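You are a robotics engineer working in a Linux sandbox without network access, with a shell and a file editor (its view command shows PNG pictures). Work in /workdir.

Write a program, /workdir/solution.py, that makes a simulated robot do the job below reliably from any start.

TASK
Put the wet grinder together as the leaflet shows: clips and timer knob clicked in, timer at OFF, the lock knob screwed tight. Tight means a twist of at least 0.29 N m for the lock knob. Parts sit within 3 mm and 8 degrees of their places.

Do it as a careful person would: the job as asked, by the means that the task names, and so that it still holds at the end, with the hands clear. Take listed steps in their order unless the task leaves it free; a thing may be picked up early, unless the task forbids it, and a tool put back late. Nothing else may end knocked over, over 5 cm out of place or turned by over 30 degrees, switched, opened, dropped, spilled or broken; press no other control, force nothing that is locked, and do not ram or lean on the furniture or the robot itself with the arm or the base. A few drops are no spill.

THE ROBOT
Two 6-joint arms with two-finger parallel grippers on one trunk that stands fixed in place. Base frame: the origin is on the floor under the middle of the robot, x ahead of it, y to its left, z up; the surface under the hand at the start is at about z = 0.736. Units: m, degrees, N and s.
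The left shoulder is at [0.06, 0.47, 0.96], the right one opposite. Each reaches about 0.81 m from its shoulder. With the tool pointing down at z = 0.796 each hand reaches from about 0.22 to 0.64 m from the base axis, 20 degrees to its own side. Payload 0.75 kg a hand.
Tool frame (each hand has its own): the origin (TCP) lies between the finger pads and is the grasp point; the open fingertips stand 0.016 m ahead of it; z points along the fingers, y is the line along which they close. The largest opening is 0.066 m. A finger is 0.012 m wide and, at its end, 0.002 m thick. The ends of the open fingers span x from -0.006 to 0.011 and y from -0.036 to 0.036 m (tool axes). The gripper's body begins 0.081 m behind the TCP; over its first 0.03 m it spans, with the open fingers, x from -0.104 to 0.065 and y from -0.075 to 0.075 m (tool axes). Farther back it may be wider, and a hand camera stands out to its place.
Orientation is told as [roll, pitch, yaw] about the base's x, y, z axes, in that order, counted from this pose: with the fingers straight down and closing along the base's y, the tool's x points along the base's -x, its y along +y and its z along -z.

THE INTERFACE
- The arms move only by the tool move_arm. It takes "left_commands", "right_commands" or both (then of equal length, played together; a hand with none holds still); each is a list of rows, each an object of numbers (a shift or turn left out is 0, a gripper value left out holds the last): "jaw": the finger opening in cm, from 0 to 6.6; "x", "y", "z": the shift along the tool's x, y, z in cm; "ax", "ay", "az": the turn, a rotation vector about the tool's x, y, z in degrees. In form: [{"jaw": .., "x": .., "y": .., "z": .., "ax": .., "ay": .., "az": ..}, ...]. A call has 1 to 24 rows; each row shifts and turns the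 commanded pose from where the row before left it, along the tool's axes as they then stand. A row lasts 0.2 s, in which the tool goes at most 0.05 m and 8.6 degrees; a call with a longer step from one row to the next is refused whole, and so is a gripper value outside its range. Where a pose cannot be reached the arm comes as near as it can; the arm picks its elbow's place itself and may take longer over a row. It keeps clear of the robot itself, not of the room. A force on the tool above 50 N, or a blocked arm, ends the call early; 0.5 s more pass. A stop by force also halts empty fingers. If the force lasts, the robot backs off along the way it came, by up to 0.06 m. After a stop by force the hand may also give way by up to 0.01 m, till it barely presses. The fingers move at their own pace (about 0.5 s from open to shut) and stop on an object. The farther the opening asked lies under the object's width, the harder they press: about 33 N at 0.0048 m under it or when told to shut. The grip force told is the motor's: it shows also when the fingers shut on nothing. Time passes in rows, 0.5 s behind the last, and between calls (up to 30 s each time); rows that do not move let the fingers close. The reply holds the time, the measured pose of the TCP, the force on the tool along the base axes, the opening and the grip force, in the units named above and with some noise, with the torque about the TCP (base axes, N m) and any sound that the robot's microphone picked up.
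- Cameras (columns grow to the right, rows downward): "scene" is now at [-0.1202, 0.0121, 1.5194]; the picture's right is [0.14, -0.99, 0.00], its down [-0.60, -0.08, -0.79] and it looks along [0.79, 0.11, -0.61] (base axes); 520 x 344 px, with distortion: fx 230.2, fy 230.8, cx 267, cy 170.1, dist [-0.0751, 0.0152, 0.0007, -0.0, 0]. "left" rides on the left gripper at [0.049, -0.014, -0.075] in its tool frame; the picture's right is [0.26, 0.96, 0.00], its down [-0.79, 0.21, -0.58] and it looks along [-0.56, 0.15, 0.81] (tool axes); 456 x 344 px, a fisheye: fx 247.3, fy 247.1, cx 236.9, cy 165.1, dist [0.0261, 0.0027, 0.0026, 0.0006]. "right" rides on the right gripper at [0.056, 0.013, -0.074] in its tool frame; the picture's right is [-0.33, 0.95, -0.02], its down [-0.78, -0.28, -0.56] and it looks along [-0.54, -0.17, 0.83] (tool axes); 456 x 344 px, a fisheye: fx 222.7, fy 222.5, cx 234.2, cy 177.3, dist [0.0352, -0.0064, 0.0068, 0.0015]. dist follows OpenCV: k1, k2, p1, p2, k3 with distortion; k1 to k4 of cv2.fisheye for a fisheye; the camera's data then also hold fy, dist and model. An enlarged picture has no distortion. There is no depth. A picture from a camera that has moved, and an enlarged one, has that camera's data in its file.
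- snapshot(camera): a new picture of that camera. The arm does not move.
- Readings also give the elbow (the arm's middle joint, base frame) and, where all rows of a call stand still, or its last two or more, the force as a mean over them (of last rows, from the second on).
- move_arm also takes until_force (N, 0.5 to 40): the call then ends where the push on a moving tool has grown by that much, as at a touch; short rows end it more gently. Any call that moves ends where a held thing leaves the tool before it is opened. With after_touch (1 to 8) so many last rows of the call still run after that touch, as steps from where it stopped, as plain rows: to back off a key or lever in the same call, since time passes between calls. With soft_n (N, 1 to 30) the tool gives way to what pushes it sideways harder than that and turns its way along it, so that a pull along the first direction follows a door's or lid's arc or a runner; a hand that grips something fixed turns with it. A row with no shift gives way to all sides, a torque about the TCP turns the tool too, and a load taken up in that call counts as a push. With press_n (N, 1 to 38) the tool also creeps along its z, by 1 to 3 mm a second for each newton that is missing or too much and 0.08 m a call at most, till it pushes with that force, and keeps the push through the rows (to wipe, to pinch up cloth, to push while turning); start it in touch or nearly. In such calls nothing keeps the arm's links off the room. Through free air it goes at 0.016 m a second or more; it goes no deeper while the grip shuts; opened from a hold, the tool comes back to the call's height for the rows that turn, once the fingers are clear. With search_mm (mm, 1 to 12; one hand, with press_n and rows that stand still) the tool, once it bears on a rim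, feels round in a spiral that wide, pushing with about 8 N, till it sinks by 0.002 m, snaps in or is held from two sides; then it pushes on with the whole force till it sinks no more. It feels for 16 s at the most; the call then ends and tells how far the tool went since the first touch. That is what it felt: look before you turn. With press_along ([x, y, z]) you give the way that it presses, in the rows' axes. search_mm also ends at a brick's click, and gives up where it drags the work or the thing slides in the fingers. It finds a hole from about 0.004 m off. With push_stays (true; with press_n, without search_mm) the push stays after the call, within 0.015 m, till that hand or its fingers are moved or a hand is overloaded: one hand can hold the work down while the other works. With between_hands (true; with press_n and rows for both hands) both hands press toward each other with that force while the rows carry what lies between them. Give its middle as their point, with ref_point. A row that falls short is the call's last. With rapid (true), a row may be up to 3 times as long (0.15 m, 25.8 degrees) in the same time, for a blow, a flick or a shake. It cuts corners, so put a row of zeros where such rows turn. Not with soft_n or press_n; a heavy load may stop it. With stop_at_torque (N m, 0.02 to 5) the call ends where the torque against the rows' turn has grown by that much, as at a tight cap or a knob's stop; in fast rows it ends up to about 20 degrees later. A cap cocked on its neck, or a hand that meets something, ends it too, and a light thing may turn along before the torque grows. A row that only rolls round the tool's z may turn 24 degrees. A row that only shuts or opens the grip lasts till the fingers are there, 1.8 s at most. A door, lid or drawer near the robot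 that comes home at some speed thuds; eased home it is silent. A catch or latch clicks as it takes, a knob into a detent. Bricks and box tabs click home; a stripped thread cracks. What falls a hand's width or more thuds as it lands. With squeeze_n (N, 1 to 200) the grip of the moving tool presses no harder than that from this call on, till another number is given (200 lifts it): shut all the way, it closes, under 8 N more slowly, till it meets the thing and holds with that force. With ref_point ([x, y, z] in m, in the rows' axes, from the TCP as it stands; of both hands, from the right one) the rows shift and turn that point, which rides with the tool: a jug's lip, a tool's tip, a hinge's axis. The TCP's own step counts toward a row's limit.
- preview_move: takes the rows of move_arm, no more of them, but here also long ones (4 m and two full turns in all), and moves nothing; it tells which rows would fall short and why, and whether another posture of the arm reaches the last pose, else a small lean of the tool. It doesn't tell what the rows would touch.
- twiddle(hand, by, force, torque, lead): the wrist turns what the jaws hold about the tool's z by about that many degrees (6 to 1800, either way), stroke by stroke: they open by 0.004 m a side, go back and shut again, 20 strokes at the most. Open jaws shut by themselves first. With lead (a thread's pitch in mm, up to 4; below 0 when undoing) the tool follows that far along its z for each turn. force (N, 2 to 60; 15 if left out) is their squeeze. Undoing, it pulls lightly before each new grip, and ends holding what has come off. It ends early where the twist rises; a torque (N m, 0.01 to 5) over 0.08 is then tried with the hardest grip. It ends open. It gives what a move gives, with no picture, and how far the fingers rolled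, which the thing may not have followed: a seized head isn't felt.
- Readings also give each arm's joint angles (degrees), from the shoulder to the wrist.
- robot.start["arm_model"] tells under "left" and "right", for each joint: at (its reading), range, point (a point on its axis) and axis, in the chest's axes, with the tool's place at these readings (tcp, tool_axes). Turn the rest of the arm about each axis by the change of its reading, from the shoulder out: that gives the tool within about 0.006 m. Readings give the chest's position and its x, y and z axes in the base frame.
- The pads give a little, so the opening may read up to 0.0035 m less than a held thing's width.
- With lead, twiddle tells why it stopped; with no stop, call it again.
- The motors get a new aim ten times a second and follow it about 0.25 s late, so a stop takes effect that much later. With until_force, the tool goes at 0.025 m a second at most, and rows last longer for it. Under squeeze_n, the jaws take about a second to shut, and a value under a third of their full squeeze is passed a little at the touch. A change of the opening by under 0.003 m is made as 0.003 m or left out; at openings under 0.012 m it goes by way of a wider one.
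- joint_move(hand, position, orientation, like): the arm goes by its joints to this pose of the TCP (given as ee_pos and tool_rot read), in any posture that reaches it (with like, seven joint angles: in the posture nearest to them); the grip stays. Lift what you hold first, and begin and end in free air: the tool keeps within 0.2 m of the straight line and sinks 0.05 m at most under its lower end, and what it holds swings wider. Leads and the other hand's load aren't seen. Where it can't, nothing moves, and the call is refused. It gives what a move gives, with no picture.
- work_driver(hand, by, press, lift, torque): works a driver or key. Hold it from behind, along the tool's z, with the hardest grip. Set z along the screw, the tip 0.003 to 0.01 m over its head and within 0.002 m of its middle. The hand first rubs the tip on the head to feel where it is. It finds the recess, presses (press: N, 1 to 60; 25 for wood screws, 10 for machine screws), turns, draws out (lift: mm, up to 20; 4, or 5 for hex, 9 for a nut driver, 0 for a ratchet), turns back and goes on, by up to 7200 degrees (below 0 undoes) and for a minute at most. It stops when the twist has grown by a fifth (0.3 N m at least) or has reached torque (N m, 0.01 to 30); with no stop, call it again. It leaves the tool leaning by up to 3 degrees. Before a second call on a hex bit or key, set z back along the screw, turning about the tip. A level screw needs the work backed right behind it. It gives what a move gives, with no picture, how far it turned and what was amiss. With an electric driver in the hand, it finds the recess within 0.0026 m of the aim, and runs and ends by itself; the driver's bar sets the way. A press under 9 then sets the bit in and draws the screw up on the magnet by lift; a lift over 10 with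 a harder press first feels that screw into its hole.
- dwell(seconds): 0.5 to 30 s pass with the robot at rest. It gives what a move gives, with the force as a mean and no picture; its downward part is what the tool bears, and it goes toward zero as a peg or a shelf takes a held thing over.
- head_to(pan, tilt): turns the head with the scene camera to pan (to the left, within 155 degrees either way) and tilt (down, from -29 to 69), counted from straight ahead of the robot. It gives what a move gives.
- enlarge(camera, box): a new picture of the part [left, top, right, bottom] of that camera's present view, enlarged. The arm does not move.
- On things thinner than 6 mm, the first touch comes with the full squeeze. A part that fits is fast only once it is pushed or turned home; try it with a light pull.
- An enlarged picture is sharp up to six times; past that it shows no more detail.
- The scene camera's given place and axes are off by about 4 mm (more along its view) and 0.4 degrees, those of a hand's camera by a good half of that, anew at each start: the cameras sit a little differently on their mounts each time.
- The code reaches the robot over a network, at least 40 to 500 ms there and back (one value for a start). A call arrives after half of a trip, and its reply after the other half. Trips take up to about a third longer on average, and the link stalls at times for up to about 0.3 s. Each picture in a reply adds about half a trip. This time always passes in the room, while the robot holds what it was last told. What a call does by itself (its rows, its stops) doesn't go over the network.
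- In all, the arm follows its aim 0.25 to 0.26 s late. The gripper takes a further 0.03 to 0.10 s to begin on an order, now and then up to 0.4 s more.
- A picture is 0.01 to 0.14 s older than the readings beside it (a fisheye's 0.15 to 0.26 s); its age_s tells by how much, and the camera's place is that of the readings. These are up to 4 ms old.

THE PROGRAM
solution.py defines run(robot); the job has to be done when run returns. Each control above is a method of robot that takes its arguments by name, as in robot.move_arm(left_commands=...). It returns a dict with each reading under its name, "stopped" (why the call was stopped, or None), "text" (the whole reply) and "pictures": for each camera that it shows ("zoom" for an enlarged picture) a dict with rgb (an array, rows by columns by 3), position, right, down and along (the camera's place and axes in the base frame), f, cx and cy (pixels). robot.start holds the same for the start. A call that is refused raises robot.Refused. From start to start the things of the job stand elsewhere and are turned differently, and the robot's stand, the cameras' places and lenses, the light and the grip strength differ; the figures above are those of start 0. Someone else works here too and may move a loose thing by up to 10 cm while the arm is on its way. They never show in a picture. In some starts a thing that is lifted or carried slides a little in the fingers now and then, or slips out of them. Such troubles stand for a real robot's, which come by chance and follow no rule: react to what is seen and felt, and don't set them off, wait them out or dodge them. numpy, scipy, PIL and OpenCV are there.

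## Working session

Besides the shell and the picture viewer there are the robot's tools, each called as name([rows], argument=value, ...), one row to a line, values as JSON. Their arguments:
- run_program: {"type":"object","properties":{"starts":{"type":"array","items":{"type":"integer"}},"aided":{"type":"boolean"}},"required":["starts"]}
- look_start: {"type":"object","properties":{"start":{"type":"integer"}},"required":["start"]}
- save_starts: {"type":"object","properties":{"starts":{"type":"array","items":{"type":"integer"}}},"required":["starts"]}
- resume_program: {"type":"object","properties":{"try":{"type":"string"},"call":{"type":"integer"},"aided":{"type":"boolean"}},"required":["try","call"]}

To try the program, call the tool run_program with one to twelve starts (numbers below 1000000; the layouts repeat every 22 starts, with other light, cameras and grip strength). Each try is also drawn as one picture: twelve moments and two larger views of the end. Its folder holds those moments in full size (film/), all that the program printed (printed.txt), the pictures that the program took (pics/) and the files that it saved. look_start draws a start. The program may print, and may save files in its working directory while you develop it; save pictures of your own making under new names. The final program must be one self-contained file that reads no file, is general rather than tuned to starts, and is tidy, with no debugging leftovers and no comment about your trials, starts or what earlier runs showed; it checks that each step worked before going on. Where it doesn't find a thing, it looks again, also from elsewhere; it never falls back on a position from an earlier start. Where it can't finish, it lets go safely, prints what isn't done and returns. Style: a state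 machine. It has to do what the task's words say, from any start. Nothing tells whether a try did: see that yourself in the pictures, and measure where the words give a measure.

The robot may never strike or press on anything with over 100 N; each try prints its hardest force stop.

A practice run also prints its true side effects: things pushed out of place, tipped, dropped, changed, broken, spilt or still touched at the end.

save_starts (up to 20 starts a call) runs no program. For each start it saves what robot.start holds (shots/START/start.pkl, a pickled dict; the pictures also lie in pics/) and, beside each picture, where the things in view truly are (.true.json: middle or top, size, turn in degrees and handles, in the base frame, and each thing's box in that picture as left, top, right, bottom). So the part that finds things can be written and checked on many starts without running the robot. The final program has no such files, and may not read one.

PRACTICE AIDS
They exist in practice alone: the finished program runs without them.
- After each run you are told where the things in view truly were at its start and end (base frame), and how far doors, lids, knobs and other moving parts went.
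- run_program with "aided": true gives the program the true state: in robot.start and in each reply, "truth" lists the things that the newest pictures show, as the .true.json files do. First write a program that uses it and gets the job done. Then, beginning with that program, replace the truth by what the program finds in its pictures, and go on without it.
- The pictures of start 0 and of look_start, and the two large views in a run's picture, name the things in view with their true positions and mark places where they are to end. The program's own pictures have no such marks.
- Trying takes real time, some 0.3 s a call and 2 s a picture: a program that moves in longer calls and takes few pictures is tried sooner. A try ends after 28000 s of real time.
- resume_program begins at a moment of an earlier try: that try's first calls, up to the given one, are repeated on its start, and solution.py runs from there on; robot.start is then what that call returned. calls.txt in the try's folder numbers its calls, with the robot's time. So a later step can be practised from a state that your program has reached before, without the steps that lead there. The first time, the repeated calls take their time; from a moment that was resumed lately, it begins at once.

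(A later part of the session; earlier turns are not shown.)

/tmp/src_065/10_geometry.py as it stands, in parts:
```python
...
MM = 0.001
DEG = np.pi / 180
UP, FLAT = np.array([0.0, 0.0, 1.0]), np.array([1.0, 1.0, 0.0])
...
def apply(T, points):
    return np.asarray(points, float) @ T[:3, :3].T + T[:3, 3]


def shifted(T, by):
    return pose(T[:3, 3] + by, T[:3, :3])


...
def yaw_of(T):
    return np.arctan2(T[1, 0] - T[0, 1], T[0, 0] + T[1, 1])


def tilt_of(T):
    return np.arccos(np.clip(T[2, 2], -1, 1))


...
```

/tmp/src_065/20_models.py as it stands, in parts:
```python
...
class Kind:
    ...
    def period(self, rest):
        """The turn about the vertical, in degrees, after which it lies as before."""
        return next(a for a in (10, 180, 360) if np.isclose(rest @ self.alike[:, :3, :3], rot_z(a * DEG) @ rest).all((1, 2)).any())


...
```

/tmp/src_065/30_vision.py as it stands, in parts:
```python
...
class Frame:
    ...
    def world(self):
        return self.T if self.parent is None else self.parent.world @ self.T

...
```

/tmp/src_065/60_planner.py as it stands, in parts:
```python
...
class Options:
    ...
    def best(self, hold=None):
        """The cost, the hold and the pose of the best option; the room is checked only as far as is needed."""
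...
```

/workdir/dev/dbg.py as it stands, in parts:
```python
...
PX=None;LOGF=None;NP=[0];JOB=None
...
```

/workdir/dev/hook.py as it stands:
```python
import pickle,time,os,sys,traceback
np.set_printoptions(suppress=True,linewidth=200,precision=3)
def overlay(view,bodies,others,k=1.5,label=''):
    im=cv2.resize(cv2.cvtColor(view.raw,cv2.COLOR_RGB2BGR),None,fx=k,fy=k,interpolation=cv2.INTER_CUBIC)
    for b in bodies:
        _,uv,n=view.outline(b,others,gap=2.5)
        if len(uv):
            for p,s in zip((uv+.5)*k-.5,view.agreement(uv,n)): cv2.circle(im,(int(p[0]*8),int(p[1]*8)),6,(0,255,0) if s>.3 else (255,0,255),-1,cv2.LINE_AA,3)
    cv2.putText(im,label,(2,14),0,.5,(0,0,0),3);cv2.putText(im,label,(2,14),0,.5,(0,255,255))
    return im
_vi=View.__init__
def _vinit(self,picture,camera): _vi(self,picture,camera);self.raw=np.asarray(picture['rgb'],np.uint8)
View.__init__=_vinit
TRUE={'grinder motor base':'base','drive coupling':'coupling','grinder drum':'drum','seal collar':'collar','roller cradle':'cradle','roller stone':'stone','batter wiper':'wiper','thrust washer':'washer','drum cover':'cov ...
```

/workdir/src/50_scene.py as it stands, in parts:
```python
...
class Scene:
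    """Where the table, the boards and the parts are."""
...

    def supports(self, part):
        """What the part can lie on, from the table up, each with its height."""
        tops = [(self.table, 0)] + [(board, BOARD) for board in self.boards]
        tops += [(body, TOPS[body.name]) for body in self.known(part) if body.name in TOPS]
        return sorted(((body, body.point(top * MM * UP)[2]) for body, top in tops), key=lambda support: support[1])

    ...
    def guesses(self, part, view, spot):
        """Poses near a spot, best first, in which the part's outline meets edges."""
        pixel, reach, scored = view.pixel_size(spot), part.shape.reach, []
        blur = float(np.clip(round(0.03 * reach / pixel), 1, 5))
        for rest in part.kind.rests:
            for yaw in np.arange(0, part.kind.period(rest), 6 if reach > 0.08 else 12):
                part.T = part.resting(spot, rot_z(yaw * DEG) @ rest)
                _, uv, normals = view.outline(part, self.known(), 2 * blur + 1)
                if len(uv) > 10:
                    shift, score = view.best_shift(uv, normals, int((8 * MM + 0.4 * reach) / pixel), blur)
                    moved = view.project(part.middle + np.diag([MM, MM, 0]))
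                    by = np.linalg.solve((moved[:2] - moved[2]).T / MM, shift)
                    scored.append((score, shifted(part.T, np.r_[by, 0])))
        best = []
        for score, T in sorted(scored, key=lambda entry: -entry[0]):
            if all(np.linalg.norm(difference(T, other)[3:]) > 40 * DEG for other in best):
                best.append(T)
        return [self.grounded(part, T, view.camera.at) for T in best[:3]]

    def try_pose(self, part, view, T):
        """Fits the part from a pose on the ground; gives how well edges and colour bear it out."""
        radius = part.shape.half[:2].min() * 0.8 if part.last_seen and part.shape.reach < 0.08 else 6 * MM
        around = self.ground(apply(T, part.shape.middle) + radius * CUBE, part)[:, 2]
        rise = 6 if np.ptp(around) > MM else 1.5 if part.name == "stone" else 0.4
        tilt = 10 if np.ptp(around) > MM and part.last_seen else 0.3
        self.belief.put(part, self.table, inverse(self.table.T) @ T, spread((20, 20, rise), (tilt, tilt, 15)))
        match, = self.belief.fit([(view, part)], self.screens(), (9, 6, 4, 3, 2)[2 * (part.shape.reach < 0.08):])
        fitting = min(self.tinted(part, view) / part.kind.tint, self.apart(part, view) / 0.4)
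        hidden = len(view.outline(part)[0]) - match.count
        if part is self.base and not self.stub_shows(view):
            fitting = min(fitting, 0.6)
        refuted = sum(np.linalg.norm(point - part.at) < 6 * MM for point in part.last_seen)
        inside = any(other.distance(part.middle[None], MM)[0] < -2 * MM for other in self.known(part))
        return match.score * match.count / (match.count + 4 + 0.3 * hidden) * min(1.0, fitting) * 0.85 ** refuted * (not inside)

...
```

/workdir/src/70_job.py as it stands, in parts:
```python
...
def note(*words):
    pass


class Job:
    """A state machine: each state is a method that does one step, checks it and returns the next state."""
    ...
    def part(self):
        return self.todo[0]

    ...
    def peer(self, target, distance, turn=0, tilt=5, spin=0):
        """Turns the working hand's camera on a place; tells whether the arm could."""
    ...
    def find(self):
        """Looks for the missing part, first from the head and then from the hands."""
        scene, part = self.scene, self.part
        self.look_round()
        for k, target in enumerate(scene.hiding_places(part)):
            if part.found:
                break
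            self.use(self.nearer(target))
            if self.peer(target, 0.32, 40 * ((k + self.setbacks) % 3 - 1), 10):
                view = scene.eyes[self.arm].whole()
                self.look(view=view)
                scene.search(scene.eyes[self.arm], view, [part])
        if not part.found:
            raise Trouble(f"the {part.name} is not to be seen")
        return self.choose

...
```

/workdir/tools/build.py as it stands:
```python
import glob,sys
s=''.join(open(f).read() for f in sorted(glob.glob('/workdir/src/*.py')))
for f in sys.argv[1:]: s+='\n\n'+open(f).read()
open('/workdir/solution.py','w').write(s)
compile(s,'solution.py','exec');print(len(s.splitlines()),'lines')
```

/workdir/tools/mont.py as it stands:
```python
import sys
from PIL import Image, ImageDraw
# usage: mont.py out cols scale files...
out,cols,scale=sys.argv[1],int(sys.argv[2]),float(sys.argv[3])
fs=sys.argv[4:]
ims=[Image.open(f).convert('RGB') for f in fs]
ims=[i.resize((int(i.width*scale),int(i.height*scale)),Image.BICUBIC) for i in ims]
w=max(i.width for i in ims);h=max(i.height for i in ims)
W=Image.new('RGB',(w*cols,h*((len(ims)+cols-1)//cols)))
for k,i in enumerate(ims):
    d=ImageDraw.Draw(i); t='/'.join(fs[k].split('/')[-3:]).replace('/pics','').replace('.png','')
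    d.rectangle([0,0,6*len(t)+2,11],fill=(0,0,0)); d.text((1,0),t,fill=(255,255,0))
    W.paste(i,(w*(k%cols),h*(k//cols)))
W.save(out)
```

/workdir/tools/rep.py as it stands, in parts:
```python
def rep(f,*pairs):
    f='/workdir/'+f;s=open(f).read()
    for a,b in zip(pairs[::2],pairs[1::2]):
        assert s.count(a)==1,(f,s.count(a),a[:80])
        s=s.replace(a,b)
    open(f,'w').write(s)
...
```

View /tmp/m.jpg

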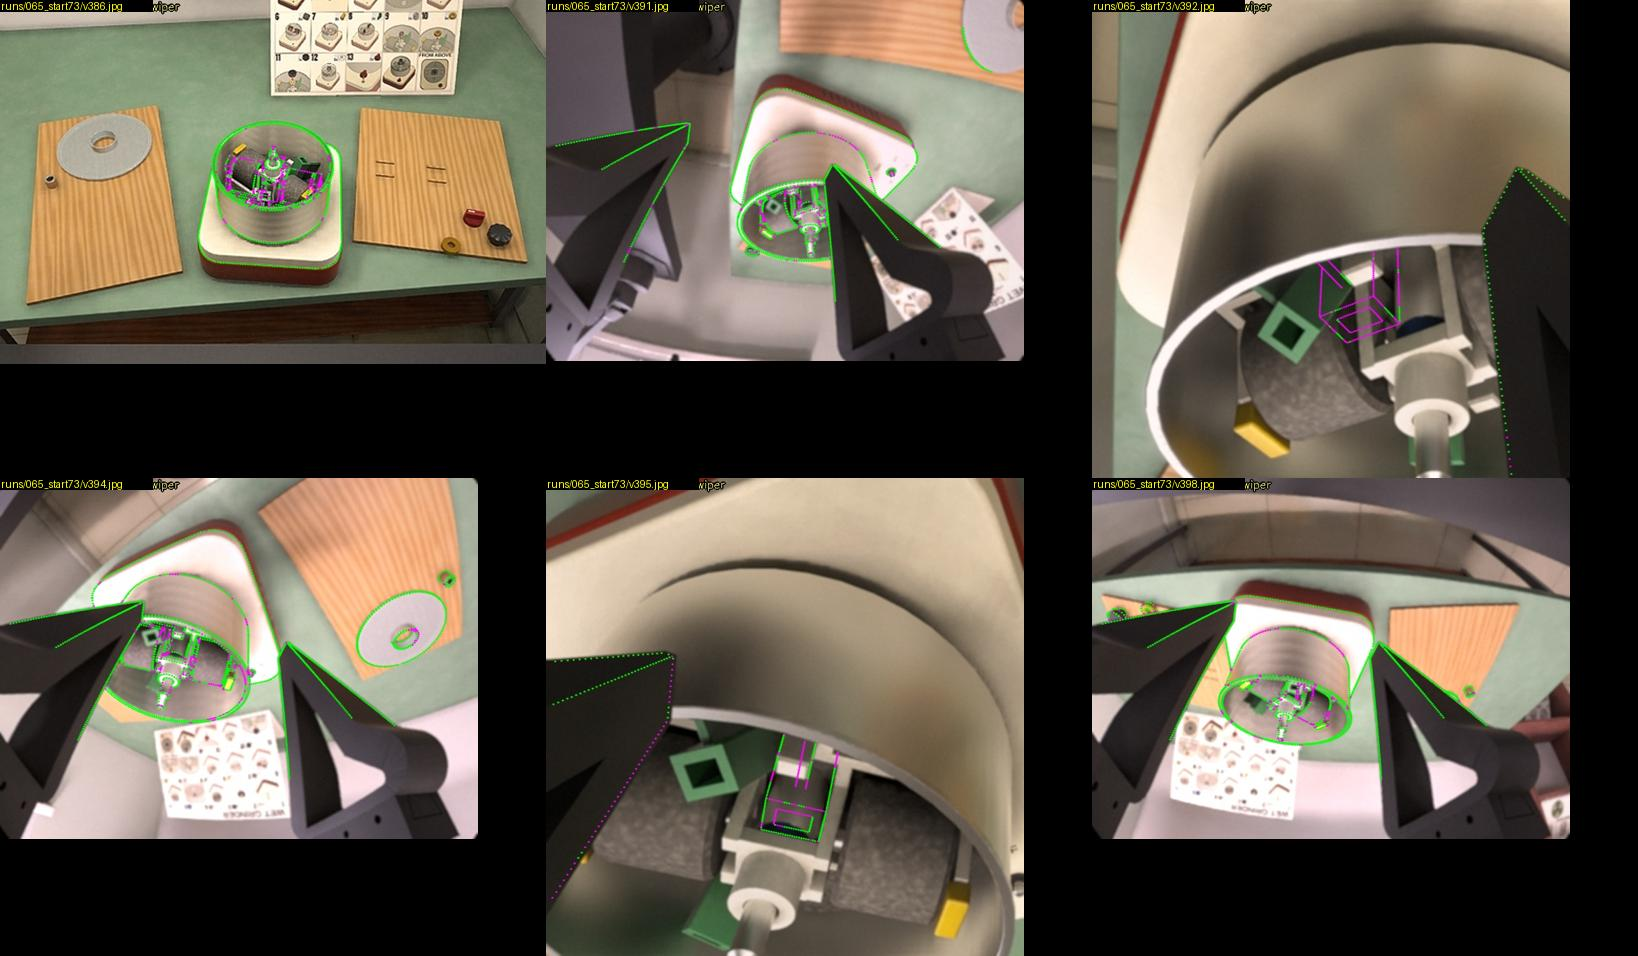

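```bash
cd /workdir && cat > /tmp/e.py <<'EOF'
from rep import rep
rep('src/70_job.py','''            if self.peer(target, 0.32, 40 * ((k + self.setbacks) % 3 - 1), 10):
''','''            turn = 40 * ((k + self.setbacks) % 3 - 1)
            in_drum = scene.drum.done and part.handled and np.linalg.norm((target - scene.drum.at) * FLAT) < 0.09
            if in_drum and self.peer(target, 0.25, turn / 2, 30, 150 * (-1) ** k) or self.peer(target, 0.32, turn, 10):
''')
EOF
PYTHONPATH=tools python /tmp/e.py; cat > /tmp/y.py <<'EOF'
RESUME='/workdir/runs/065_start73/ck_257_pick_wiper.pkl'
STOP=lambda s,p:p=='sleeve'
_d=Job.destination
Job.destination=lambda s:shifted(_d(s),(s.catches<2)*2.2*MM*s.part.seat.world[:3,1])
EOF
python tools/build.py dev/hook.py dev/dbg.py /tmp/y.py
```

```text
2821 lines
```

resume_program(try="065_start73", call=257)

```text
start 73: the program ran to its end; ended at 566 s after 57 calls; force stops 0; side effects: none; picture: runs/067_start73/film.png
truly, at the start (base frame, m): grinder motor base middle [0.574, 0.039, 0.842], turned 86.0 degrees; drive coupling middle [0.418, -0.191, 0.752], turned 61.0 degrees; grinder drum middle [0.397, 0.275, 0.79], turned 10.0 degrees; seal collar middle [0.416, -0.269, 0.751], turned 128.0 degrees; roller cradle middle [0.681, -0.268, 0.777], turned -81.0 degrees; roller stone middle [0.569, -0.224, 0.774], turned 89.0 degrees; batter wiper middle [0.676, -0.412, 0.767], turned 173.0 degrees; roller stone middle [0.555, -0.31, 0.773], turned 82.0 degrees; batter wiper middle [0.481, -0.332, 0.767], turned 49.0 degrees; pressure sleeve middle [0.529, 0.416, 0.756], turned -174.0 degrees; thrust washer middle [0.389, -0.3, 0.751], turned -71.0 degrees; drum cover middle [0.629, 0.339, 0.759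], turned -143.0 degrees; axle clip middle [0.485, -0.211, 0.758], turned 34.0 degrees; axle clip middle [0.454, -0.224, 0.751], turned 52.0 degrees; lock knob middle [0.401, -0.381, 0.76], turned 76.0 degrees; timer knob middle [0.447, -0.352, 0.758], turned -13.0 degrees
truly, at the end (base frame, m): grinder motor base middle [0.452, 0.001, 0.842], turned 86.0 degrees; grinder drum middle [0.432, 0.003, 0.87], turned -47.0 degrees; seal collar middle [0.432, 0.003, 0.878], turned -142.0 degrees; roller cradle middle [0.432, 0.003, 0.878], turned -87.0 degrees; roller stone middle [0.43, 0.047, 0.867], turned 93.0 degrees; batter wiper middle [0.492, 0.007, 0.875], turned -87.0 degrees; roller stone middle [0.435, -0.04, 0.867], turned 93.0 degrees; batter wiper middle [0.372, 0.0, 0.875], turned 95.0 degrees; pressure sleeve middle [0.529, 0.416, 0.756], turned -174.0 degrees; thrust washer middle [0.389, -0.299, 0.751], turned -71.0 degrees; drum cover middle [0.629, 0.339, 0.759], turned -143.0 degrees; axle clip middle [0.436, -0.067, 0.885], turned 93.0 degrees; axle clip middle [0.429, 0.074, 0.885], turned -86.0 degrees; lock knob middle [0.402, -0.381, 0.76], turned 75.0 degrees; timer knob middle [0.447, -0.352, 0.758], turned -13.0 degrees; parts board middle [0.522, 0.323, 0.742], turned -76.0 degrees
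left: ['sleeve']
```

```bash
cd /workdir && grep -v "==" runs/067_start73/log.txt | cut -c1-130
```

```text
259 484s   look 1 wipe:0.83/231 
261 487s at grip [-0.6, 0.6, -1.4]
262 488s width 14.8 15.6
265 495s   look 8 base:0.57/106 crad:0.77/256 wipe:0.77/212 cove:0.12/9 
265 495s align [1.2, 2.5, -37.2, 0.2, 1.2, 0.1] [-0.1, -0.0, -0.5, 1.0, -0.3, -0.1]
267 497s   look 6 base:0.66/82 crad:0.75/568 wipe:0.77/212 
267 497s align [-0.4, 1.8, -1.4, 0.0, 0.2, -0.1] [-0.1, -0.0, -0.7, 1.0, -0.5, -0.1]
270 501s insert 0 [-0.9, -1.7, -7.6] [2.5, 3.6, 5.3]
271 502s insert 0 [-0.364, -0.09, -0.658] [5.9, 5.4, 14.0]
272 502s   look 6 base:0.81/34 crad:0.73/353 wipe:0.77/202 
276 507s   look 6 base:0.73/78 crad:0.72/450 wipe:0.83/250 
276 507s seated wiper True [-0.7, -0.1, 0.0, -0.1, 0.3, -1.2]
276 507s plan wiper right 1.5 10.0 False 45.0
276 507s stroke right 45.0 45.0 25.1
278 513s   look 8 base:0.34/68 crad:0.73/410 ston:0.38/140 
279 515s at grip [-0.167, 0.186, 0.598]
280 516s width 22.2 24.3
284 521s   look 9 base:0.33/68 crad:0.79/434 ston:0.34/151 
284 521s turned 19.3
284 521s plan wiper right 0.129 10.0 False 0.0
287 530s   look 3 wipe:0.83/216 
288 532s at grip [0.237, 0.391, -0.691]
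289 532s width 18.3 19.3
292 540s   look 12 base:0.63/65 crad:0.75/311 ston:0.34/129 wipe:0.73/488 
292 540s align [0.8, -2.4, -36.6, -0.2, -1.1, 0.1] [0.2, -0.0, -0.3, 0.2, 1.5, 0.3]
294 542s   look 9 base:0.70/95 crad:0.75/484 ston:0.27/113 wipe:0.67/494 
294 542s align [1.2, 0.8, -3.5, -0.7, 0.0, -0.6] [0.0, 0.0, -0.2, -0.3, 1.3, -0.1]
298 548s insert 0 [0.9, 0.5, 7.7] [8.6, 13.6, 19.1]
300 549s   look 10 base:0.73/91 crad:0.74/489 wipe:0.66/498 
300 549s align [0.3, 2.7, -0.9, -0.0, -0.5, -3.7] [0.0, -0.0, -0.0, -0.3, 1.4, -0.1]
303 554s insert 0 [-0.3, 1.1, 6.2] [6.6, 13.3, 20.3]
305 555s   look 12 base:0.73/85 crad:0.74/500 wipe:0.69/513 
305 555s align [-2.3, 6.2, -1.4, 0.2, 0.1, -4.8] [-0.1, -0.0, -0.1, -0.2, 0.9, -0.1]
307 557s   look 11 base:0.71/92 crad:0.72/489 ston:0.34/113 wipe:0.69/516 
307 557s align [0.186, -0.089, -0.107, 0.08, 0.361, -0.301] [-0.243, -0.067, -0.015, -0.122, 0.588, -0.19]
308 560s insert 0 [0.4, -0.9, -7.7] [-5.3, -7.8, 1.9]
309 561s insert 0 [0.6, 1.3, -1.0] [17.3, 24.7, 1.8]
310 561s   look 10 base:0.60/84 crad:0.63/558 ston:0.35/99 wipe:0.26/7 wipe:0.64/406 
314 566s   look 13 base:0.68/95 coll:0.32/20 crad:0.69/713 ston:0.19/127 clip:0.33/15 clip:0.39/20 wipe:0.68/211 
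314 566s seated wiper True [-0.1, 0.4, 0.0, -0.0, 0.1, 3.0]
```

```bash
cd /workdir && cat > /tmp/y.py <<'EOF'
RESUME='/workdir/runs/065_start73/ck_383_find_wiper.pkl'
STOP=lambda s,p:p=='sleeve' or PX.n>560
EOF
python tools/build.py dev/hook.py dev/dbg.py /tmp/y.py
```

```text
2819 lines
```

resume_program(try="065_start73", call=383)

```text
start 73: the program ran to its end; ended at 1127 s after 216 calls; force stops 0; side effects: none; picture: runs/068_start73/film.png
truly, at the start (base frame, m): grinder motor base middle [0.574, 0.039, 0.842], turned 86.0 degrees; drive coupling middle [0.418, -0.191, 0.752], turned 61.0 degrees; grinder drum middle [0.397, 0.275, 0.79], turned 10.0 degrees; seal collar middle [0.416, -0.269, 0.751], turned 128.0 degrees; roller cradle middle [0.681, -0.268, 0.777], turned -81.0 degrees; roller stone middle [0.569, -0.224, 0.774], turned 89.0 degrees; batter wiper middle [0.676, -0.412, 0.767], turned 173.0 degrees; roller stone middle [0.555, -0.31, 0.773], turned 82.0 degrees; batter wiper middle [0.481, -0.332, 0.767], turned 49.0 degrees; pressure sleeve middle [0.529, 0.416, 0.756], turned -174.0 degrees; thrust washer middle [0.389, -0.3, 0.751], turned -71.0 degrees; drum cover middle [0.629, 0.339, 0.759], turned -143.0 degrees; axle clip middle [0.485, -0.211, 0.758], turned 34.0 degrees; axle clip middle [0.454, -0.224, 0.751], turned 52.0 degrees; lock knob middle [0.401, -0.381, 0.76], turned 76.0 degrees; timer knob middle [0.447, -0.352, 0.758], turned -13.0 degrees
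truly, at the end (base frame, m): grinder motor base middle [0.452, 0.001, 0.842], turned 86.0 degrees; grinder drum middle [0.432, 0.003, 0.87], turned -50.0 degrees; roller cradle middle [0.432, 0.003, 0.878], turned -131.0 degrees; roller stone middle [0.461, 0.037, 0.867], turned 50.0 degrees; batter wiper middle [0.457, -0.05, 0.869], turned -153.0 degrees; roller stone middle [0.403, -0.031, 0.867], turned 49.0 degrees; batter wiper middle [0.374, 0.017, 0.869], turned 82.0 degrees; pressure sleeve middle [0.529, 0.416, 0.756], turned -174.0 degrees; thrust washer middle [0.389, -0.299, 0.751], turned -71.0 degrees; drum cover middle [0.629, 0.339, 0.759], turned -143.0 degrees; axle clip middle [0.386, -0.05, 0.884], turned 49.0 degrees; axle clip middle [0.478, 0.057, 0.885], turned -130.0 degrees; lock knob middle [0.402, -0.381, 0.76], turned 75.0 degrees; timer knob middle [0.447, -0.352, 0.758], turned -13.0 degrees; parts board middle [0.557, -0.305, 0.744], turned -99.0 degrees; parts board middle [0.522, 0.323, 0.742], turned -76.0 degrees
the wiper is not to be seen
the wiper is not to be seen
the wiper is not to be seen
no good hold brings the wiper to its place
no good hold brings the wiper to its place
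the wiper is not to be seen
left: ['wiper']
```

```bash
cd /workdir && grep -v "look 1 \|in seat" runs/068_start73/log.txt | cut -c1-110 | head -60; R=runs/068_start73; python tools/mont.py /tmp/m.jpg 4 0.8 $(ls $R/pics/*.png | sed -n 4,15p)
```

```text
383 707s == find wiper cpu 2 mem 485
386 713s   look 7 base:0.85/161 crad:0.13/247 ston:0.10/94 ston:0.12/114 clip:-0.03/22 clip:-0.01/28 
391 721s   look 11 base:0.76/214 crad:0.59/580 wipe:0.02/63 
396 729s   look 10 base:0.81/211 crad:0.58/463 ston:0.40/156 
402 743s   look 10 base:0.77/192 crad:0.55/350 wipe:0.03/26 time:-0.14/16 
408 754s   look 2 base:0.65/81 
412 761s   look 7 base:0.75/141 crad:0.41/166 ston:0.32/70 
416 767s   look 10 base:0.81/164 crad:0.35/99 ston:0.40/49 
419 772s   look 2 base:0.91/16 wipe:-0.07/35 
421 775s   look 7 base:0.74/128 crad:0.07/15 wipe:0.13/107 
422 775s   look 0  
422 775s TROUBLE the wiper is not to be seen
422 775s == recover wiper cpu 23 mem 485
426 781s   look 7 base:0.84/161 crad:0.46/222 ston:0.32/99 
426 781s == choose wiper cpu 24 mem 485
426 781s == find wiper cpu 24 mem 485
427 781s   look 7 base:0.84/161 crad:0.46/221 ston:0.33/99 
433 792s   look 11 base:0.76/239 crad:0.58/506 wipe:0.03/63 time:0.36/39 
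439 804s   look 10 base:0.79/162 crad:0.52/433 ston:0.28/137 ston:0.32/111 wipe:-0.01/23 
443 812s   look 10 base:0.76/200 crad:0.57/532 wipe:0.06/50 time:0.40/37 
448 823s   look 3 base:0.77/26 
450 826s   look 4 base:0.94/32 slee:0.36/22 
455 836s   look 8 base:0.93/163 crad:0.41/266 ston:0.15/148 ston:0.17/30 slee:0.29/21 
460 848s   look 11 base:0.69/127 crad:0.57/753 ston:0.27/241 wipe:-0.04/80 
465 859s   look 2 wipe:-0.06/128 cove:0.38/28 
467 863s   look 5 base:0.91/36 wipe:-0.06/109 
467 863s TROUBLE the wiper is not to be seen
467 863s == recover wiper cpu 49 mem 485
471 868s   look 7 base:0.84/161 crad:0.47/225 ston:0.32/101 
471 868s == choose wiper cpu 50 mem 485
471 868s == find wiper cpu 50 mem 485
472 868s   look 7 base:0.84/161 crad:0.48/225 ston:0.31/101 
478 879s   look 9 base:0.78/229 crad:0.59/478 wipe:0.06/60 
484 893s   look 9 base:0.80/210 crad:0.55/573 ston:0.39/158 
490 908s   look 10 base:0.78/161 crad:0.54/442 ston:0.40/153 wipe:-0.04/37 time:0.16/28 
496 922s   look 2  
498 927s   look 5 base:0.62/103 crad:-0.00/17 
499 927s   look 0  
504 939s   look 8 base:0.91/185 crad:0.25/191 ston:0.14/158 
505 939s   look 0  
509 951s   look 11 base:0.73/170 crad:0.57/706 ston:0.27/182 wipe:-0.04/80 
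514 961s   look 2 wipe:-0.14/136 
516 966s   look 6 base:0.92/64 wipe:0.12/109 
516 966s TROUBLE the wiper is not to be seen
516 966s == recover wiper cpu 78 mem 485
520 970s   look 7 base:0.84/161 crad:0.47/227 ston:0.31/101 
520 970s == choose wiper cpu 79 mem 485
520 970s == find wiper cpu 79 mem 485
521 970s   look 7 base:0.84/161 crad:0.48/224 ston:0.33/100 
526 979s   look 11 base:0.78/204 crad:0.60/757 wipe:0.02/63 
531 987s   look 10 base:0.80/212 crad:0.56/417 ston:0.40/155 
532 987s   look 0  
534 987s == choose wiper cpu 92 mem 485
534 987s == examine wiper cpu 96 mem 485
537 1003s   look 7 base:0.85/179 crad:0.36/12 
537 1003s   look 7 base:0.85/179 crad:0.36/12 
539 1008s   look 10 base:0.70/147 crad:0.38/98 
539 1008s   look 10 base:0.70/147 crad:0.38/98 
539 1008s TROUBLE no good hold brings the wiper to its place
539 1008s == recover wiper cpu 98 mem 485
```

View /tmp/m.jpg

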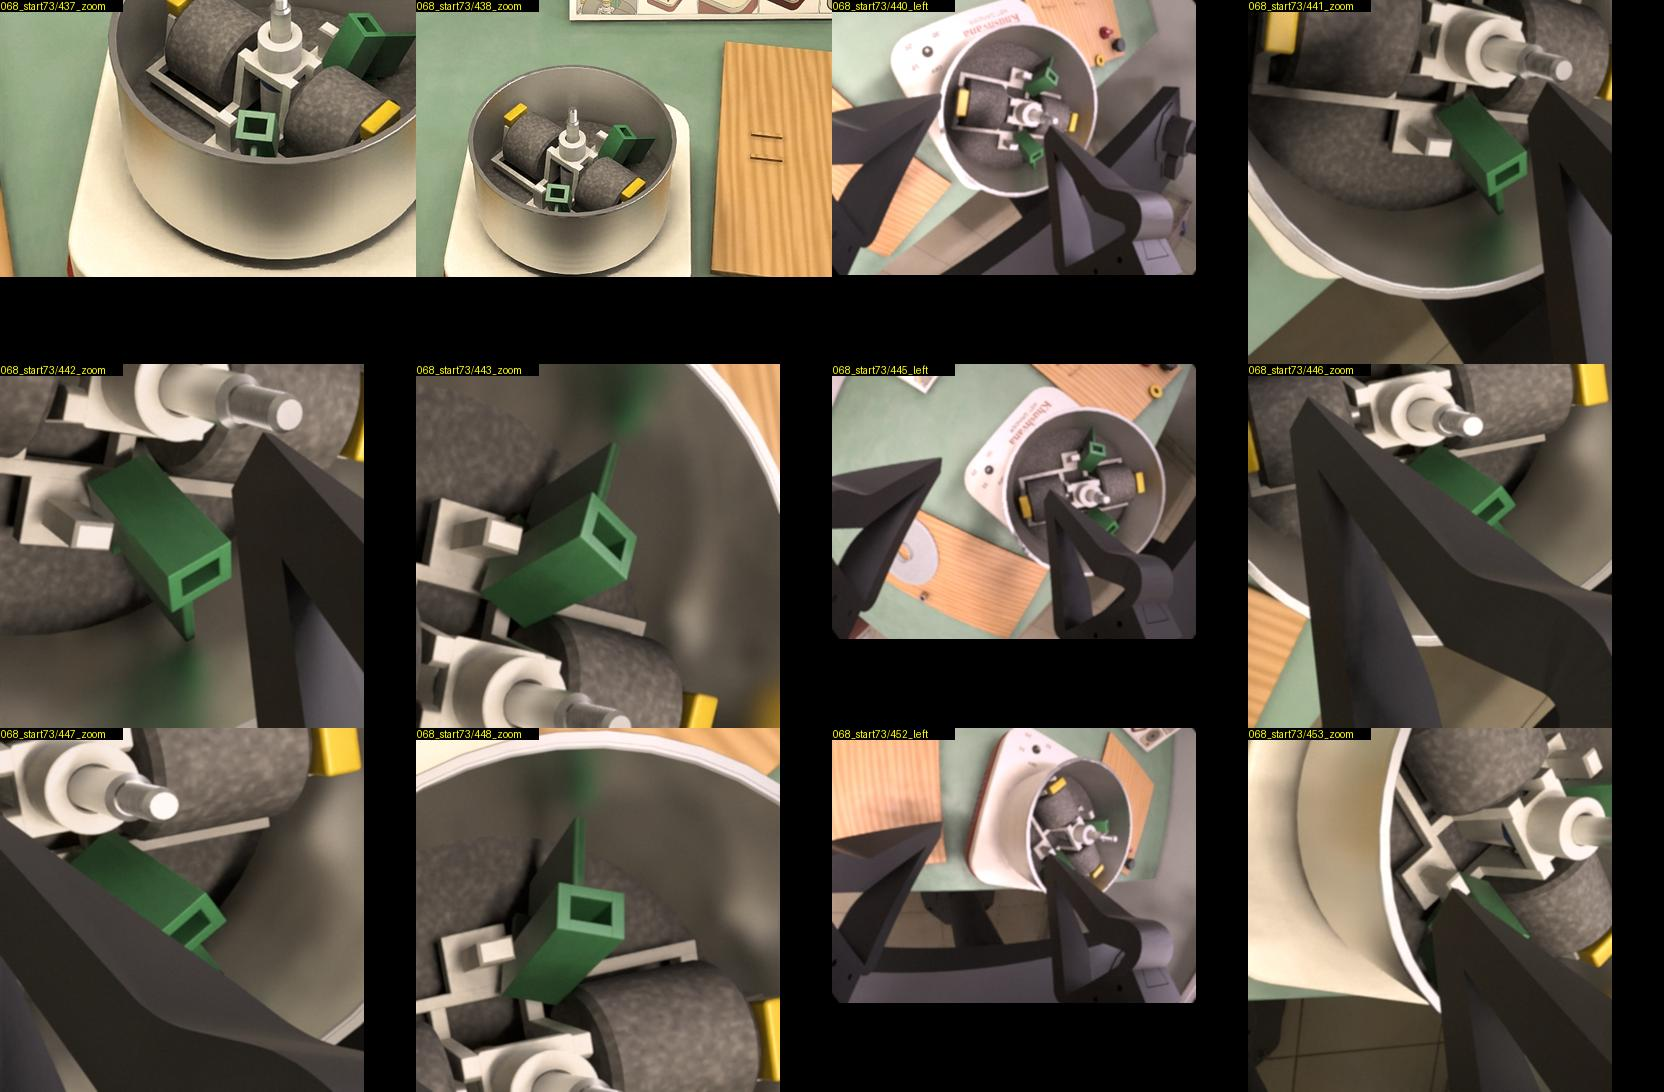

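```bash
cd /workdir && cat > /tmp/e.py <<'EOF'
from rep import rep
rep('src/50_scene.py','''        rise = 6 if np.ptp(around) > MM else 1.5 if part.name == "stone" else 0.4
        tilt = 10 if np.ptp(around) > MM and part.last_seen else 0.3
''','''        uneven = np.ptp(around) > MM or self.in_drum(T[:3, 3])
        rise = 6 if uneven else 1.5 if part.name == "stone" else 0.4
        tilt = 10 if uneven and part.last_seen else 0.3
''','''    def supports(self, part):''','''    def in_drum(self, point):
        return self.drum.done and np.linalg.norm((point - self.drum.at) * FLAT) < 0.09

    def supports(self, part):''')
rep('src/70_job.py','''            in_drum = scene.drum.done and part.handled and np.linalg.norm((target - scene.drum.at) * FLAT) < 0.09
            if in_drum and self.peer''','''            steep = part.handled and scene.in_drum(target)
            if steep and self.peer''')
EOF
PYTHONPATH=tools python /tmp/e.py; cat >> /tmp/y.py <<'EOF'
STOP=lambda s,p:p=='sleeve' or PX.n>500
_t=Scene.trial
def _trial(s,part,view,T):
    r=_t(s,part,view,T)
    if r[0]>.2: note('   trial',r[0],apply(r[2],part.shape.middle)/MM,tilt_of(r[2])/DEG,yaw_of(r[2])/DEG)
    return r
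Scene.trial=_trial
EOF
python tools/build.py dev/hook.py dev/dbg.py /tmp/y.py
```

```text
2830 lines
```

resume_program(try="065_start73", call=383)

```text
start 73: the program ran to its end; ended at 992 s after 145 calls; force stops 0; side effects: none; picture: runs/069_start73/film.png
truly, at the start (base frame, m): grinder motor base middle [0.574, 0.039, 0.842], turned 86.0 degrees; drive coupling middle [0.418, -0.191, 0.752], turned 61.0 degrees; grinder drum middle [0.397, 0.275, 0.79], turned 10.0 degrees; seal collar middle [0.416, -0.269, 0.751], turned 128.0 degrees; roller cradle middle [0.681, -0.268, 0.777], turned -81.0 degrees; roller stone middle [0.569, -0.224, 0.774], turned 89.0 degrees; batter wiper middle [0.676, -0.412, 0.767], turned 173.0 degrees; roller stone middle [0.555, -0.31, 0.773], turned 82.0 degrees; batter wiper middle [0.481, -0.332, 0.767], turned 49.0 degrees; pressure sleeve middle [0.529, 0.416, 0.756], turned -174.0 degrees; thrust washer middle [0.389, -0.3, 0.751], turned -71.0 degrees; drum cover middle [0.629, 0.339, 0.759], turned -143.0 degrees; axle clip middle [0.485, -0.211, 0.758], turned 34.0 degrees; axle clip middle [0.454, -0.224, 0.751], turned 52.0 degrees; lock knob middle [0.401, -0.381, 0.76], turned 76.0 degrees; timer knob middle [0.447, -0.352, 0.758], turned -13.0 degrees
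truly, at the end (base frame, m): grinder motor base middle [0.452, 0.001, 0.842], turned 86.0 degrees; grinder drum middle [0.432, 0.003, 0.87], turned -50.0 degrees; seal collar middle [0.432, 0.003, 0.878], turned 171.0 degrees; roller cradle middle [0.432, 0.003, 0.878], turned -131.0 degrees; roller stone middle [0.461, 0.037, 0.867], turned 50.0 degrees; batter wiper middle [0.457, -0.05, 0.869], turned -153.0 degrees; roller stone middle [0.403, -0.031, 0.867], turned 49.0 degrees; batter wiper middle [0.374, 0.017, 0.869], turned 82.0 degrees; pressure sleeve middle [0.529, 0.416, 0.756], turned -174.0 degrees; thrust washer middle [0.389, -0.299, 0.751], turned -71.0 degrees; drum cover middle [0.629, 0.339, 0.759], turned -143.0 degrees; axle clip middle [0.386, -0.05, 0.884], turned 49.0 degrees; axle clip middle [0.478, 0.057, 0.885], turned -130.0 degrees; lock knob middle [0.402, -0.381, 0.76], turned 75.0 degrees; timer knob middle [0.447, -0.352, 0.758], turned -13.0 degrees; parts board middle [0.557, -0.305, 0.744], turned -99.0 degrees
no good hold brings the wiper to its place
the wiper is not to be seen
no good hold brings the wiper to its place
the wiper is not to be seen
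left: ['wiper']
```

```bash
cd /workdir && grep -v "look 1 \|in seat" runs/069_start73/log.txt | cut -c1-110 | head -70
```

```text
383 707s == find wiper cpu 2 mem 485
386 713s   look 7 base:0.85/161 crad:0.13/249 ston:0.12/93 ston:0.13/114 clip:-0.01/22 clip:0.02/28 
391 721s   look 11 base:0.76/213 crad:0.57/574 wipe:0.01/63 
393 721s    trial 0.235 [393.3, 12.0, 864.9] 7.7 -9.3
393 721s    trial 0.329 [382.9, -2.0, 851.0] 82.0 -170.0
394 721s    trial 0.324 [379.9, -2.5, 851.0] 82.1 -170.7
396 730s   look 10 base:0.81/212 crad:0.59/453 ston:0.39/155 
398 730s    trial 0.382 [374.3, -3.8, 850.4] 87.4 4.5
398 730s    trial 0.524 [383.3, -2.9, 865.2] 87.4 92.0
398 730s    trial 0.324 [371.9, -6.1, 854.4] 12.0 -95.1
399 730s    trial 0.211 [424.3, -43.8, 863.5] 91.3 47.6
399 730s    trial 0.478 [383.8, -2.9, 865.1] 87.4 93.2
399 730s    trial 0.337 [384.0, -1.4, 865.8] 92.5 -88.2
399 730s    trial 0.451 [386.0, -2.8, 865.2] 87.4 91.7
399 730s    trial 0.51 [380.9, -3.0, 865.1] 87.4 93.7
399 730s == choose wiper cpu 15 mem 485
399 730s == examine wiper cpu 19 mem 485
402 746s   look 8 base:0.79/247 crad:0.46/89 ston:0.24/10 wipe:0.06/41 
402 746s   look 8 base:0.79/247 crad:0.46/89 ston:0.24/10 wipe:0.19/34 
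404 752s   look 11 base:0.74/151 crad:0.39/133 ston:0.31/64 ston:0.31/75 
404 752s   look 11 base:0.74/151 crad:0.39/133 ston:0.31/64 ston:0.31/75 
404 752s TROUBLE no good hold brings the wiper to its place
404 752s == recover wiper cpu 21 mem 485
408 759s   look 7 base:0.85/161 crad:0.45/221 ston:0.34/99 
408 759s == choose wiper cpu 22 mem 485
408 759s == find wiper cpu 22 mem 485
409 759s   look 7 base:0.84/161 crad:0.46/222 ston:0.36/100 
415 770s   look 11 base:0.77/240 crad:0.57/507 wipe:0.04/63 
421 782s   look 11 base:0.77/137 crad:0.45/145 ston:0.32/67 ston:0.24/80 clip:0.35/19 wash:0.15/16 lock:0.21/2
425 788s   look 8 base:0.64/150 crad:0.35/165 ston:0.23/78 ston:0.35/65 clip:0.32/20 
430 798s   look 9 base:0.66/156 crad:0.55/573 ston:0.35/167 clip:0.21/22 
432 798s    trial 0.278 [468.6, -38.3, 848.5] 83.2 -63.1
432 798s    trial 0.309 [467.5, -38.3, 850.7] 83.9 121.8
432 798s    trial 0.261 [464.1, -60.4, 864.3] 2.3 -60.6
433 798s    trial 0.289 [467.4, -37.5, 847.2] 82.2 115.9
433 798s    trial 0.288 [468.8, -40.3, 852.4] 83.4 124.2
435 809s   look 2  
437 813s   look 5 base:0.61/103 crad:0.14/17 
438 813s   look 0  
442 822s   look 9 base:0.93/157 crad:0.57/464 wipe:-0.06/79 
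444 822s    trial 0.334 [374.2, 43.9, 851.9] 84.8 -8.9
445 822s    trial 0.373 [336.2, 4.5, 848.4] 95.2 170.1
445 822s    trial 0.325 [378.2, 43.5, 853.4] 84.8 -8.2
445 822s    trial 0.355 [372.0, 43.9, 853.9] 84.8 -9.1
445 822s    trial 0.373 [334.7, 4.6, 848.3] 95.2 170.5
445 822s    trial 0.249 [339.4, 4.3, 848.3] 95.3 170.0
445 822s    trial 0.336 [374.6, 43.9, 852.7] 84.8 -10.3
445 822s    trial 0.353 [339.9, 4.2, 848.4] 95.2 170.2
445 822s    trial 0.27 [333.4, 4.8, 848.3] 95.2 170.1
447 832s   look 8 base:0.68/153 crad:0.58/661 ston:0.27/232 
453 844s   look 2 wipe:-0.11/136 
456 849s   look 6 base:0.91/65 wipe:0.12/108 
456 849s TROUBLE the wiper is not to be seen
456 849s == recover wiper cpu 54 mem 485
460 854s   look 7 base:0.85/161 crad:0.47/227 ston:0.31/101 
460 854s == choose wiper cpu 55 mem 485
460 854s == find wiper cpu 55 mem 485
461 854s   look 7 base:0.84/161 crad:0.47/227 ston:0.37/100 
467 864s   look 9 base:0.77/235 crad:0.59/477 wipe:0.08/61 
470 864s    trial 0.292 [443.0, -56.7, 862.9] 87.1 11.7
470 864s    trial 0.2 [442.8, -57.6, 862.8] 85.7 2.7
470 864s    trial 0.235 [442.3, -55.8, 863.0] 85.5 21.4
470 864s    trial 0.201 [442.4, -56.4, 860.8] 85.3 1.4
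470 864s    trial 0.237 [444.0, -56.5, 867.4] 86.1 19.6
470 864s    trial 0.338 [443.1, -57.3, 861.8] 86.1 19.7
470 864s    trial 0.356 [444.0, -59.7, 866.1] 86.0 21.9
470 864s    trial 0.447 [444.3, -57.2, 871.3] 85.7 24.8
470 864s    trial 0.262 [442.8, -57.9, 863.4] 86.7 20.5
470 864s    trial 0.239 [444.4, -57.3, 866.4] 88.4 16.5
470 864s    trial 0.38 [443.4, -55.6, 867.9] 84.3 23.9
```

```bash
cd /workdir && grep -n "def period" -A8 src/20_models.py; cat > /tmp/e.py <<'EOF'
from rep import rep
rep('src/50_scene.py','''        for rest in part.kind.rests:
            for yaw in np.arange(0, part.kind.period(rest), 6''','''        leans = [np.eye(3)] + [turn(angle * DEG) for turn in (rot_x, rot_y) for angle in (-16, 16) if self.in_drum(spot)]
        for rest in [lean @ rest for lean in leans for rest in part.kind.rests]:
            for yaw in np.arange(0, part.kind.period(rest), 6''','''for T in best[:3]]''','''for T in best[:2 + len(leans)]]''')
EOF
PYTHONPATH=tools python /tmp/e.py; sed -i 's/r\[0\]>.2/r[0]>.35/' /tmp/y.py; python tools/build.py dev/hook.py dev/dbg.py /tmp/y.py
```

```text
158:    def period(self, rest):
159-        """The turn about the vertical, in degrees, after which it lies as before."""
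160-        return next(a for a in (10, 180, 360) if np.isclose(rest @ self.alike[:, :3, :3], rot_z(a * DEG) @ rest).all((1, 2)).any())
161-
162-
163-def ring(name, colour, radius, height, level, grip, rests=(), **more):
164-    return Kind(name, ring_shape(radius, height), colour, turns(36) + [about(height / 2 * MM * UP, rot_x(np.pi)) @ T for T in turns(36)],
165-                holds((0, 0, grip), 2 * radius, 60 if not rests else 90), "base", [place(0, 0, level)],
166-                SHAFT_TIP - level, rests, **more)
2831 lines
```

resume_program(try="065_start73", call=383)

```text
start 73: the program ran to its end; ended at 958 s after 125 calls; force stops 0; side effects: wg wiper1 is still touched; picture: runs/070_start73/film.png
truly, at the start (base frame, m): grinder motor base middle [0.574, 0.039, 0.842], turned 86.0 degrees; drive coupling middle [0.418, -0.191, 0.752], turned 61.0 degrees; grinder drum middle [0.397, 0.275, 0.79], turned 10.0 degrees; seal collar middle [0.416, -0.269, 0.751], turned 128.0 degrees; roller cradle middle [0.681, -0.268, 0.777], turned -81.0 degrees; roller stone middle [0.569, -0.224, 0.774], turned 89.0 degrees; batter wiper middle [0.676, -0.412, 0.767], turned 173.0 degrees; roller stone middle [0.555, -0.31, 0.773], turned 82.0 degrees; batter wiper middle [0.481, -0.332, 0.767], turned 49.0 degrees; pressure sleeve middle [0.529, 0.416, 0.756], turned -174.0 degrees; thrust washer middle [0.389, -0.3, 0.751], turned -71.0 degrees; drum cover middle [0.629, 0.339, 0.759], turned -143.0 degrees; axle clip middle [0.485, -0.211, 0.758], turned 34.0 degrees; axle clip middle [0.454, -0.224, 0.751], turned 52.0 degrees; lock knob middle [0.401, -0.381, 0.76], turned 76.0 degrees; timer knob middle [0.447, -0.352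, 0.758], turned -13.0 degrees
truly, at the end (base frame, m): grinder motor base middle [0.452, 0.001, 0.842], turned 86.0 degrees; grinder drum middle [0.432, 0.003, 0.87], turned -50.0 degrees; seal collar middle [0.432, 0.003, 0.878], turned 125.0 degrees; roller cradle middle [0.432, 0.002, 0.878], turned 172.0 degrees; roller stone middle [0.475, -0.004, 0.867], turned -9.0 degrees; batter wiper middle [0.404, -0.053, 0.868], turned -178.0 degrees; roller stone middle [0.388, 0.009, 0.867], turned -8.0 degrees; batter wiper middle [0.473, 0.24, 0.803], turned -49.0 degrees; pressure sleeve middle [0.529, 0.416, 0.756], turned -174.0 degrees; thrust washer middle [0.389, -0.299, 0.751], turned -71.0 degrees; drum cover middle [0.629, 0.339, 0.759], turned -143.0 degrees; axle clip middle [0.362, 0.013, 0.885], turned -8.0 degrees; axle clip middle [0.502, -0.008, 0.885], turned 173.0 degrees; lock knob middle [0.402, -0.381, 0.76], turned 75.0 degrees; timer knob middle [0.447, -0.352, 0.758], turned -13.0 degrees; parts board middle [0.522, 0.323, 0.742], turned -76.0 degrees
the fingers did not get hold of the wiper
the wiper is not where it was
left: ['wiper']
```

```bash
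cd /workdir && grep -v "look 1 \|in seat" runs/070_start73/log.txt | cut -c1-110 | head -60
```

```text
383 707s == find wiper cpu 2 mem 485
386 713s   look 7 base:0.85/161 crad:0.13/248 ston:0.12/93 ston:0.14/114 clip:-0.00/22 clip:0.02/28 
389 713s    trial 0.679 [461.1, -51.2, 864.4] 24.8 -62.7
389 713s    trial 0.444 [464.9, -48.3, 867.6] 73.1 -121.1
389 713s    trial 0.685 [459.4, -51.0, 866.2] 24.8 -62.6
389 713s    trial 0.684 [458.8, -50.9, 866.8] 24.9 -62.5
389 713s    trial 0.625 [458.8, -50.1, 864.5] 28.3 -62.2
389 713s    trial 0.633 [459.6, -51.0, 866.1] 24.6 -62.7
389 713s    trial 0.6 [458.1, -49.8, 864.7] 28.8 -61.8
389 713s    trial 0.592 [459.2, -50.8, 866.2] 25.4 -62.3
389 713s == choose wiper cpu 8 mem 485
389 713s plan wiper left 4.6 10.4 False 0.0
389 713s == pick wiper cpu 12 mem 485
392 730s   look 10 base:0.52/73 crad:0.57/165 ston:0.30/165 wipe:0.64/131 
395 735s at grip [-1.0, 1.1, -5.6]
395 735s TROUBLE the fingers did not get hold of the wiper
395 735s == recover wiper cpu 13 mem 485
400 744s   look 7 base:0.84/163 crad:0.50/208 ston:0.40/101 
400 744s == choose wiper cpu 14 mem 485
400 744s plan wiper right 5.4 5.7 False -60.0
400 744s == turn_cradle wiper cpu 18 mem 485
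400 744s stroke right -60.0 -60.0 24.8
402 754s   look 9 base:0.32/67 crad:0.64/552 wipe:0.65/46 
404 757s at grip [-0.757, -0.818, -0.22]
405 758s width 22.2 24.3
409 763s   look 9 base:0.47/66 crad:0.61/517 ston:0.27/102 wipe:0.10/228 
409 763s turned 84.9
409 763s == choose wiper cpu 21 mem 485
409 763s plan wiper right 3.9 5.9 False 0.0
409 763s == pick wiper cpu 25 mem 485
412 774s   look 8 base:0.75/21 crad:0.72/380 wipe:-0.01/164 wipe:0.12/90 
412 774s   look 8 base:0.85/18 crad:0.73/381 wipe:0.12/226 wipe:0.10/86 
412 774s TROUBLE the wiper is not where it was
412 774s == recover wiper cpu 27 mem 485
416 784s   look 7 base:0.82/161 crad:0.47/289 ston:0.36/74 
416 784s == choose wiper cpu 28 mem 485
416 784s == find wiper cpu 28 mem 485
417 784s   look 7 base:0.82/161 crad:0.48/289 ston:0.40/104 
420 784s    trial 0.365 [427.3, 59.7, 845.2] 94.2 102.3
420 784s    trial 0.447 [440.0, 35.5, 870.3] 25.5 -58.8
420 784s    trial 0.389 [437.0, 33.9, 871.8] 28.6 -62.7
420 784s    trial 0.382 [436.2, 33.7, 872.7] 28.5 -62.8
420 784s    trial 0.379 [438.5, 35.3, 871.1] 26.0 -54.5
420 784s    trial 0.367 [433.8, 31.8, 872.1] 29.5 -61.6
420 784s    trial 0.436 [437.4, 35.0, 873.4] 25.8 -59.3
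420 784s == choose wiper cpu 35 mem 485
420 784s plan wiper left 4.7 6.3 False 0.0
420 784s == pick wiper cpu 39 mem 485
422 800s   look 9 base:0.71/160 crad:0.66/349 ston:0.22/156 ston:0.13/147 wipe:0.39/172 
422 800s   look 9 base:0.71/160 crad:0.60/348 ston:0.22/160 ston:0.13/147 wipe:0.31/103 
427 807s at grip [-1.6, -0.6, -0.7]
428 808s width 18.3 19.3
429 810s == carry wiper cpu 42 mem 485
431 817s == align wiper cpu 42 mem 485
432 817s   look 10 base:0.68/132 crad:0.51/634 wipe:0.20/182 
432 817s   look 10 base:0.68/131 crad:0.52/633 wipe:0.20/182 
432 817s == put_back wiper cpu 44 mem 485
432 817s == set_aside wiper cpu 44 mem 485
441 832s == choose wiper cpu 46 mem 485
441 832s plan wiper left 0.405 10.0 False 0.0
```

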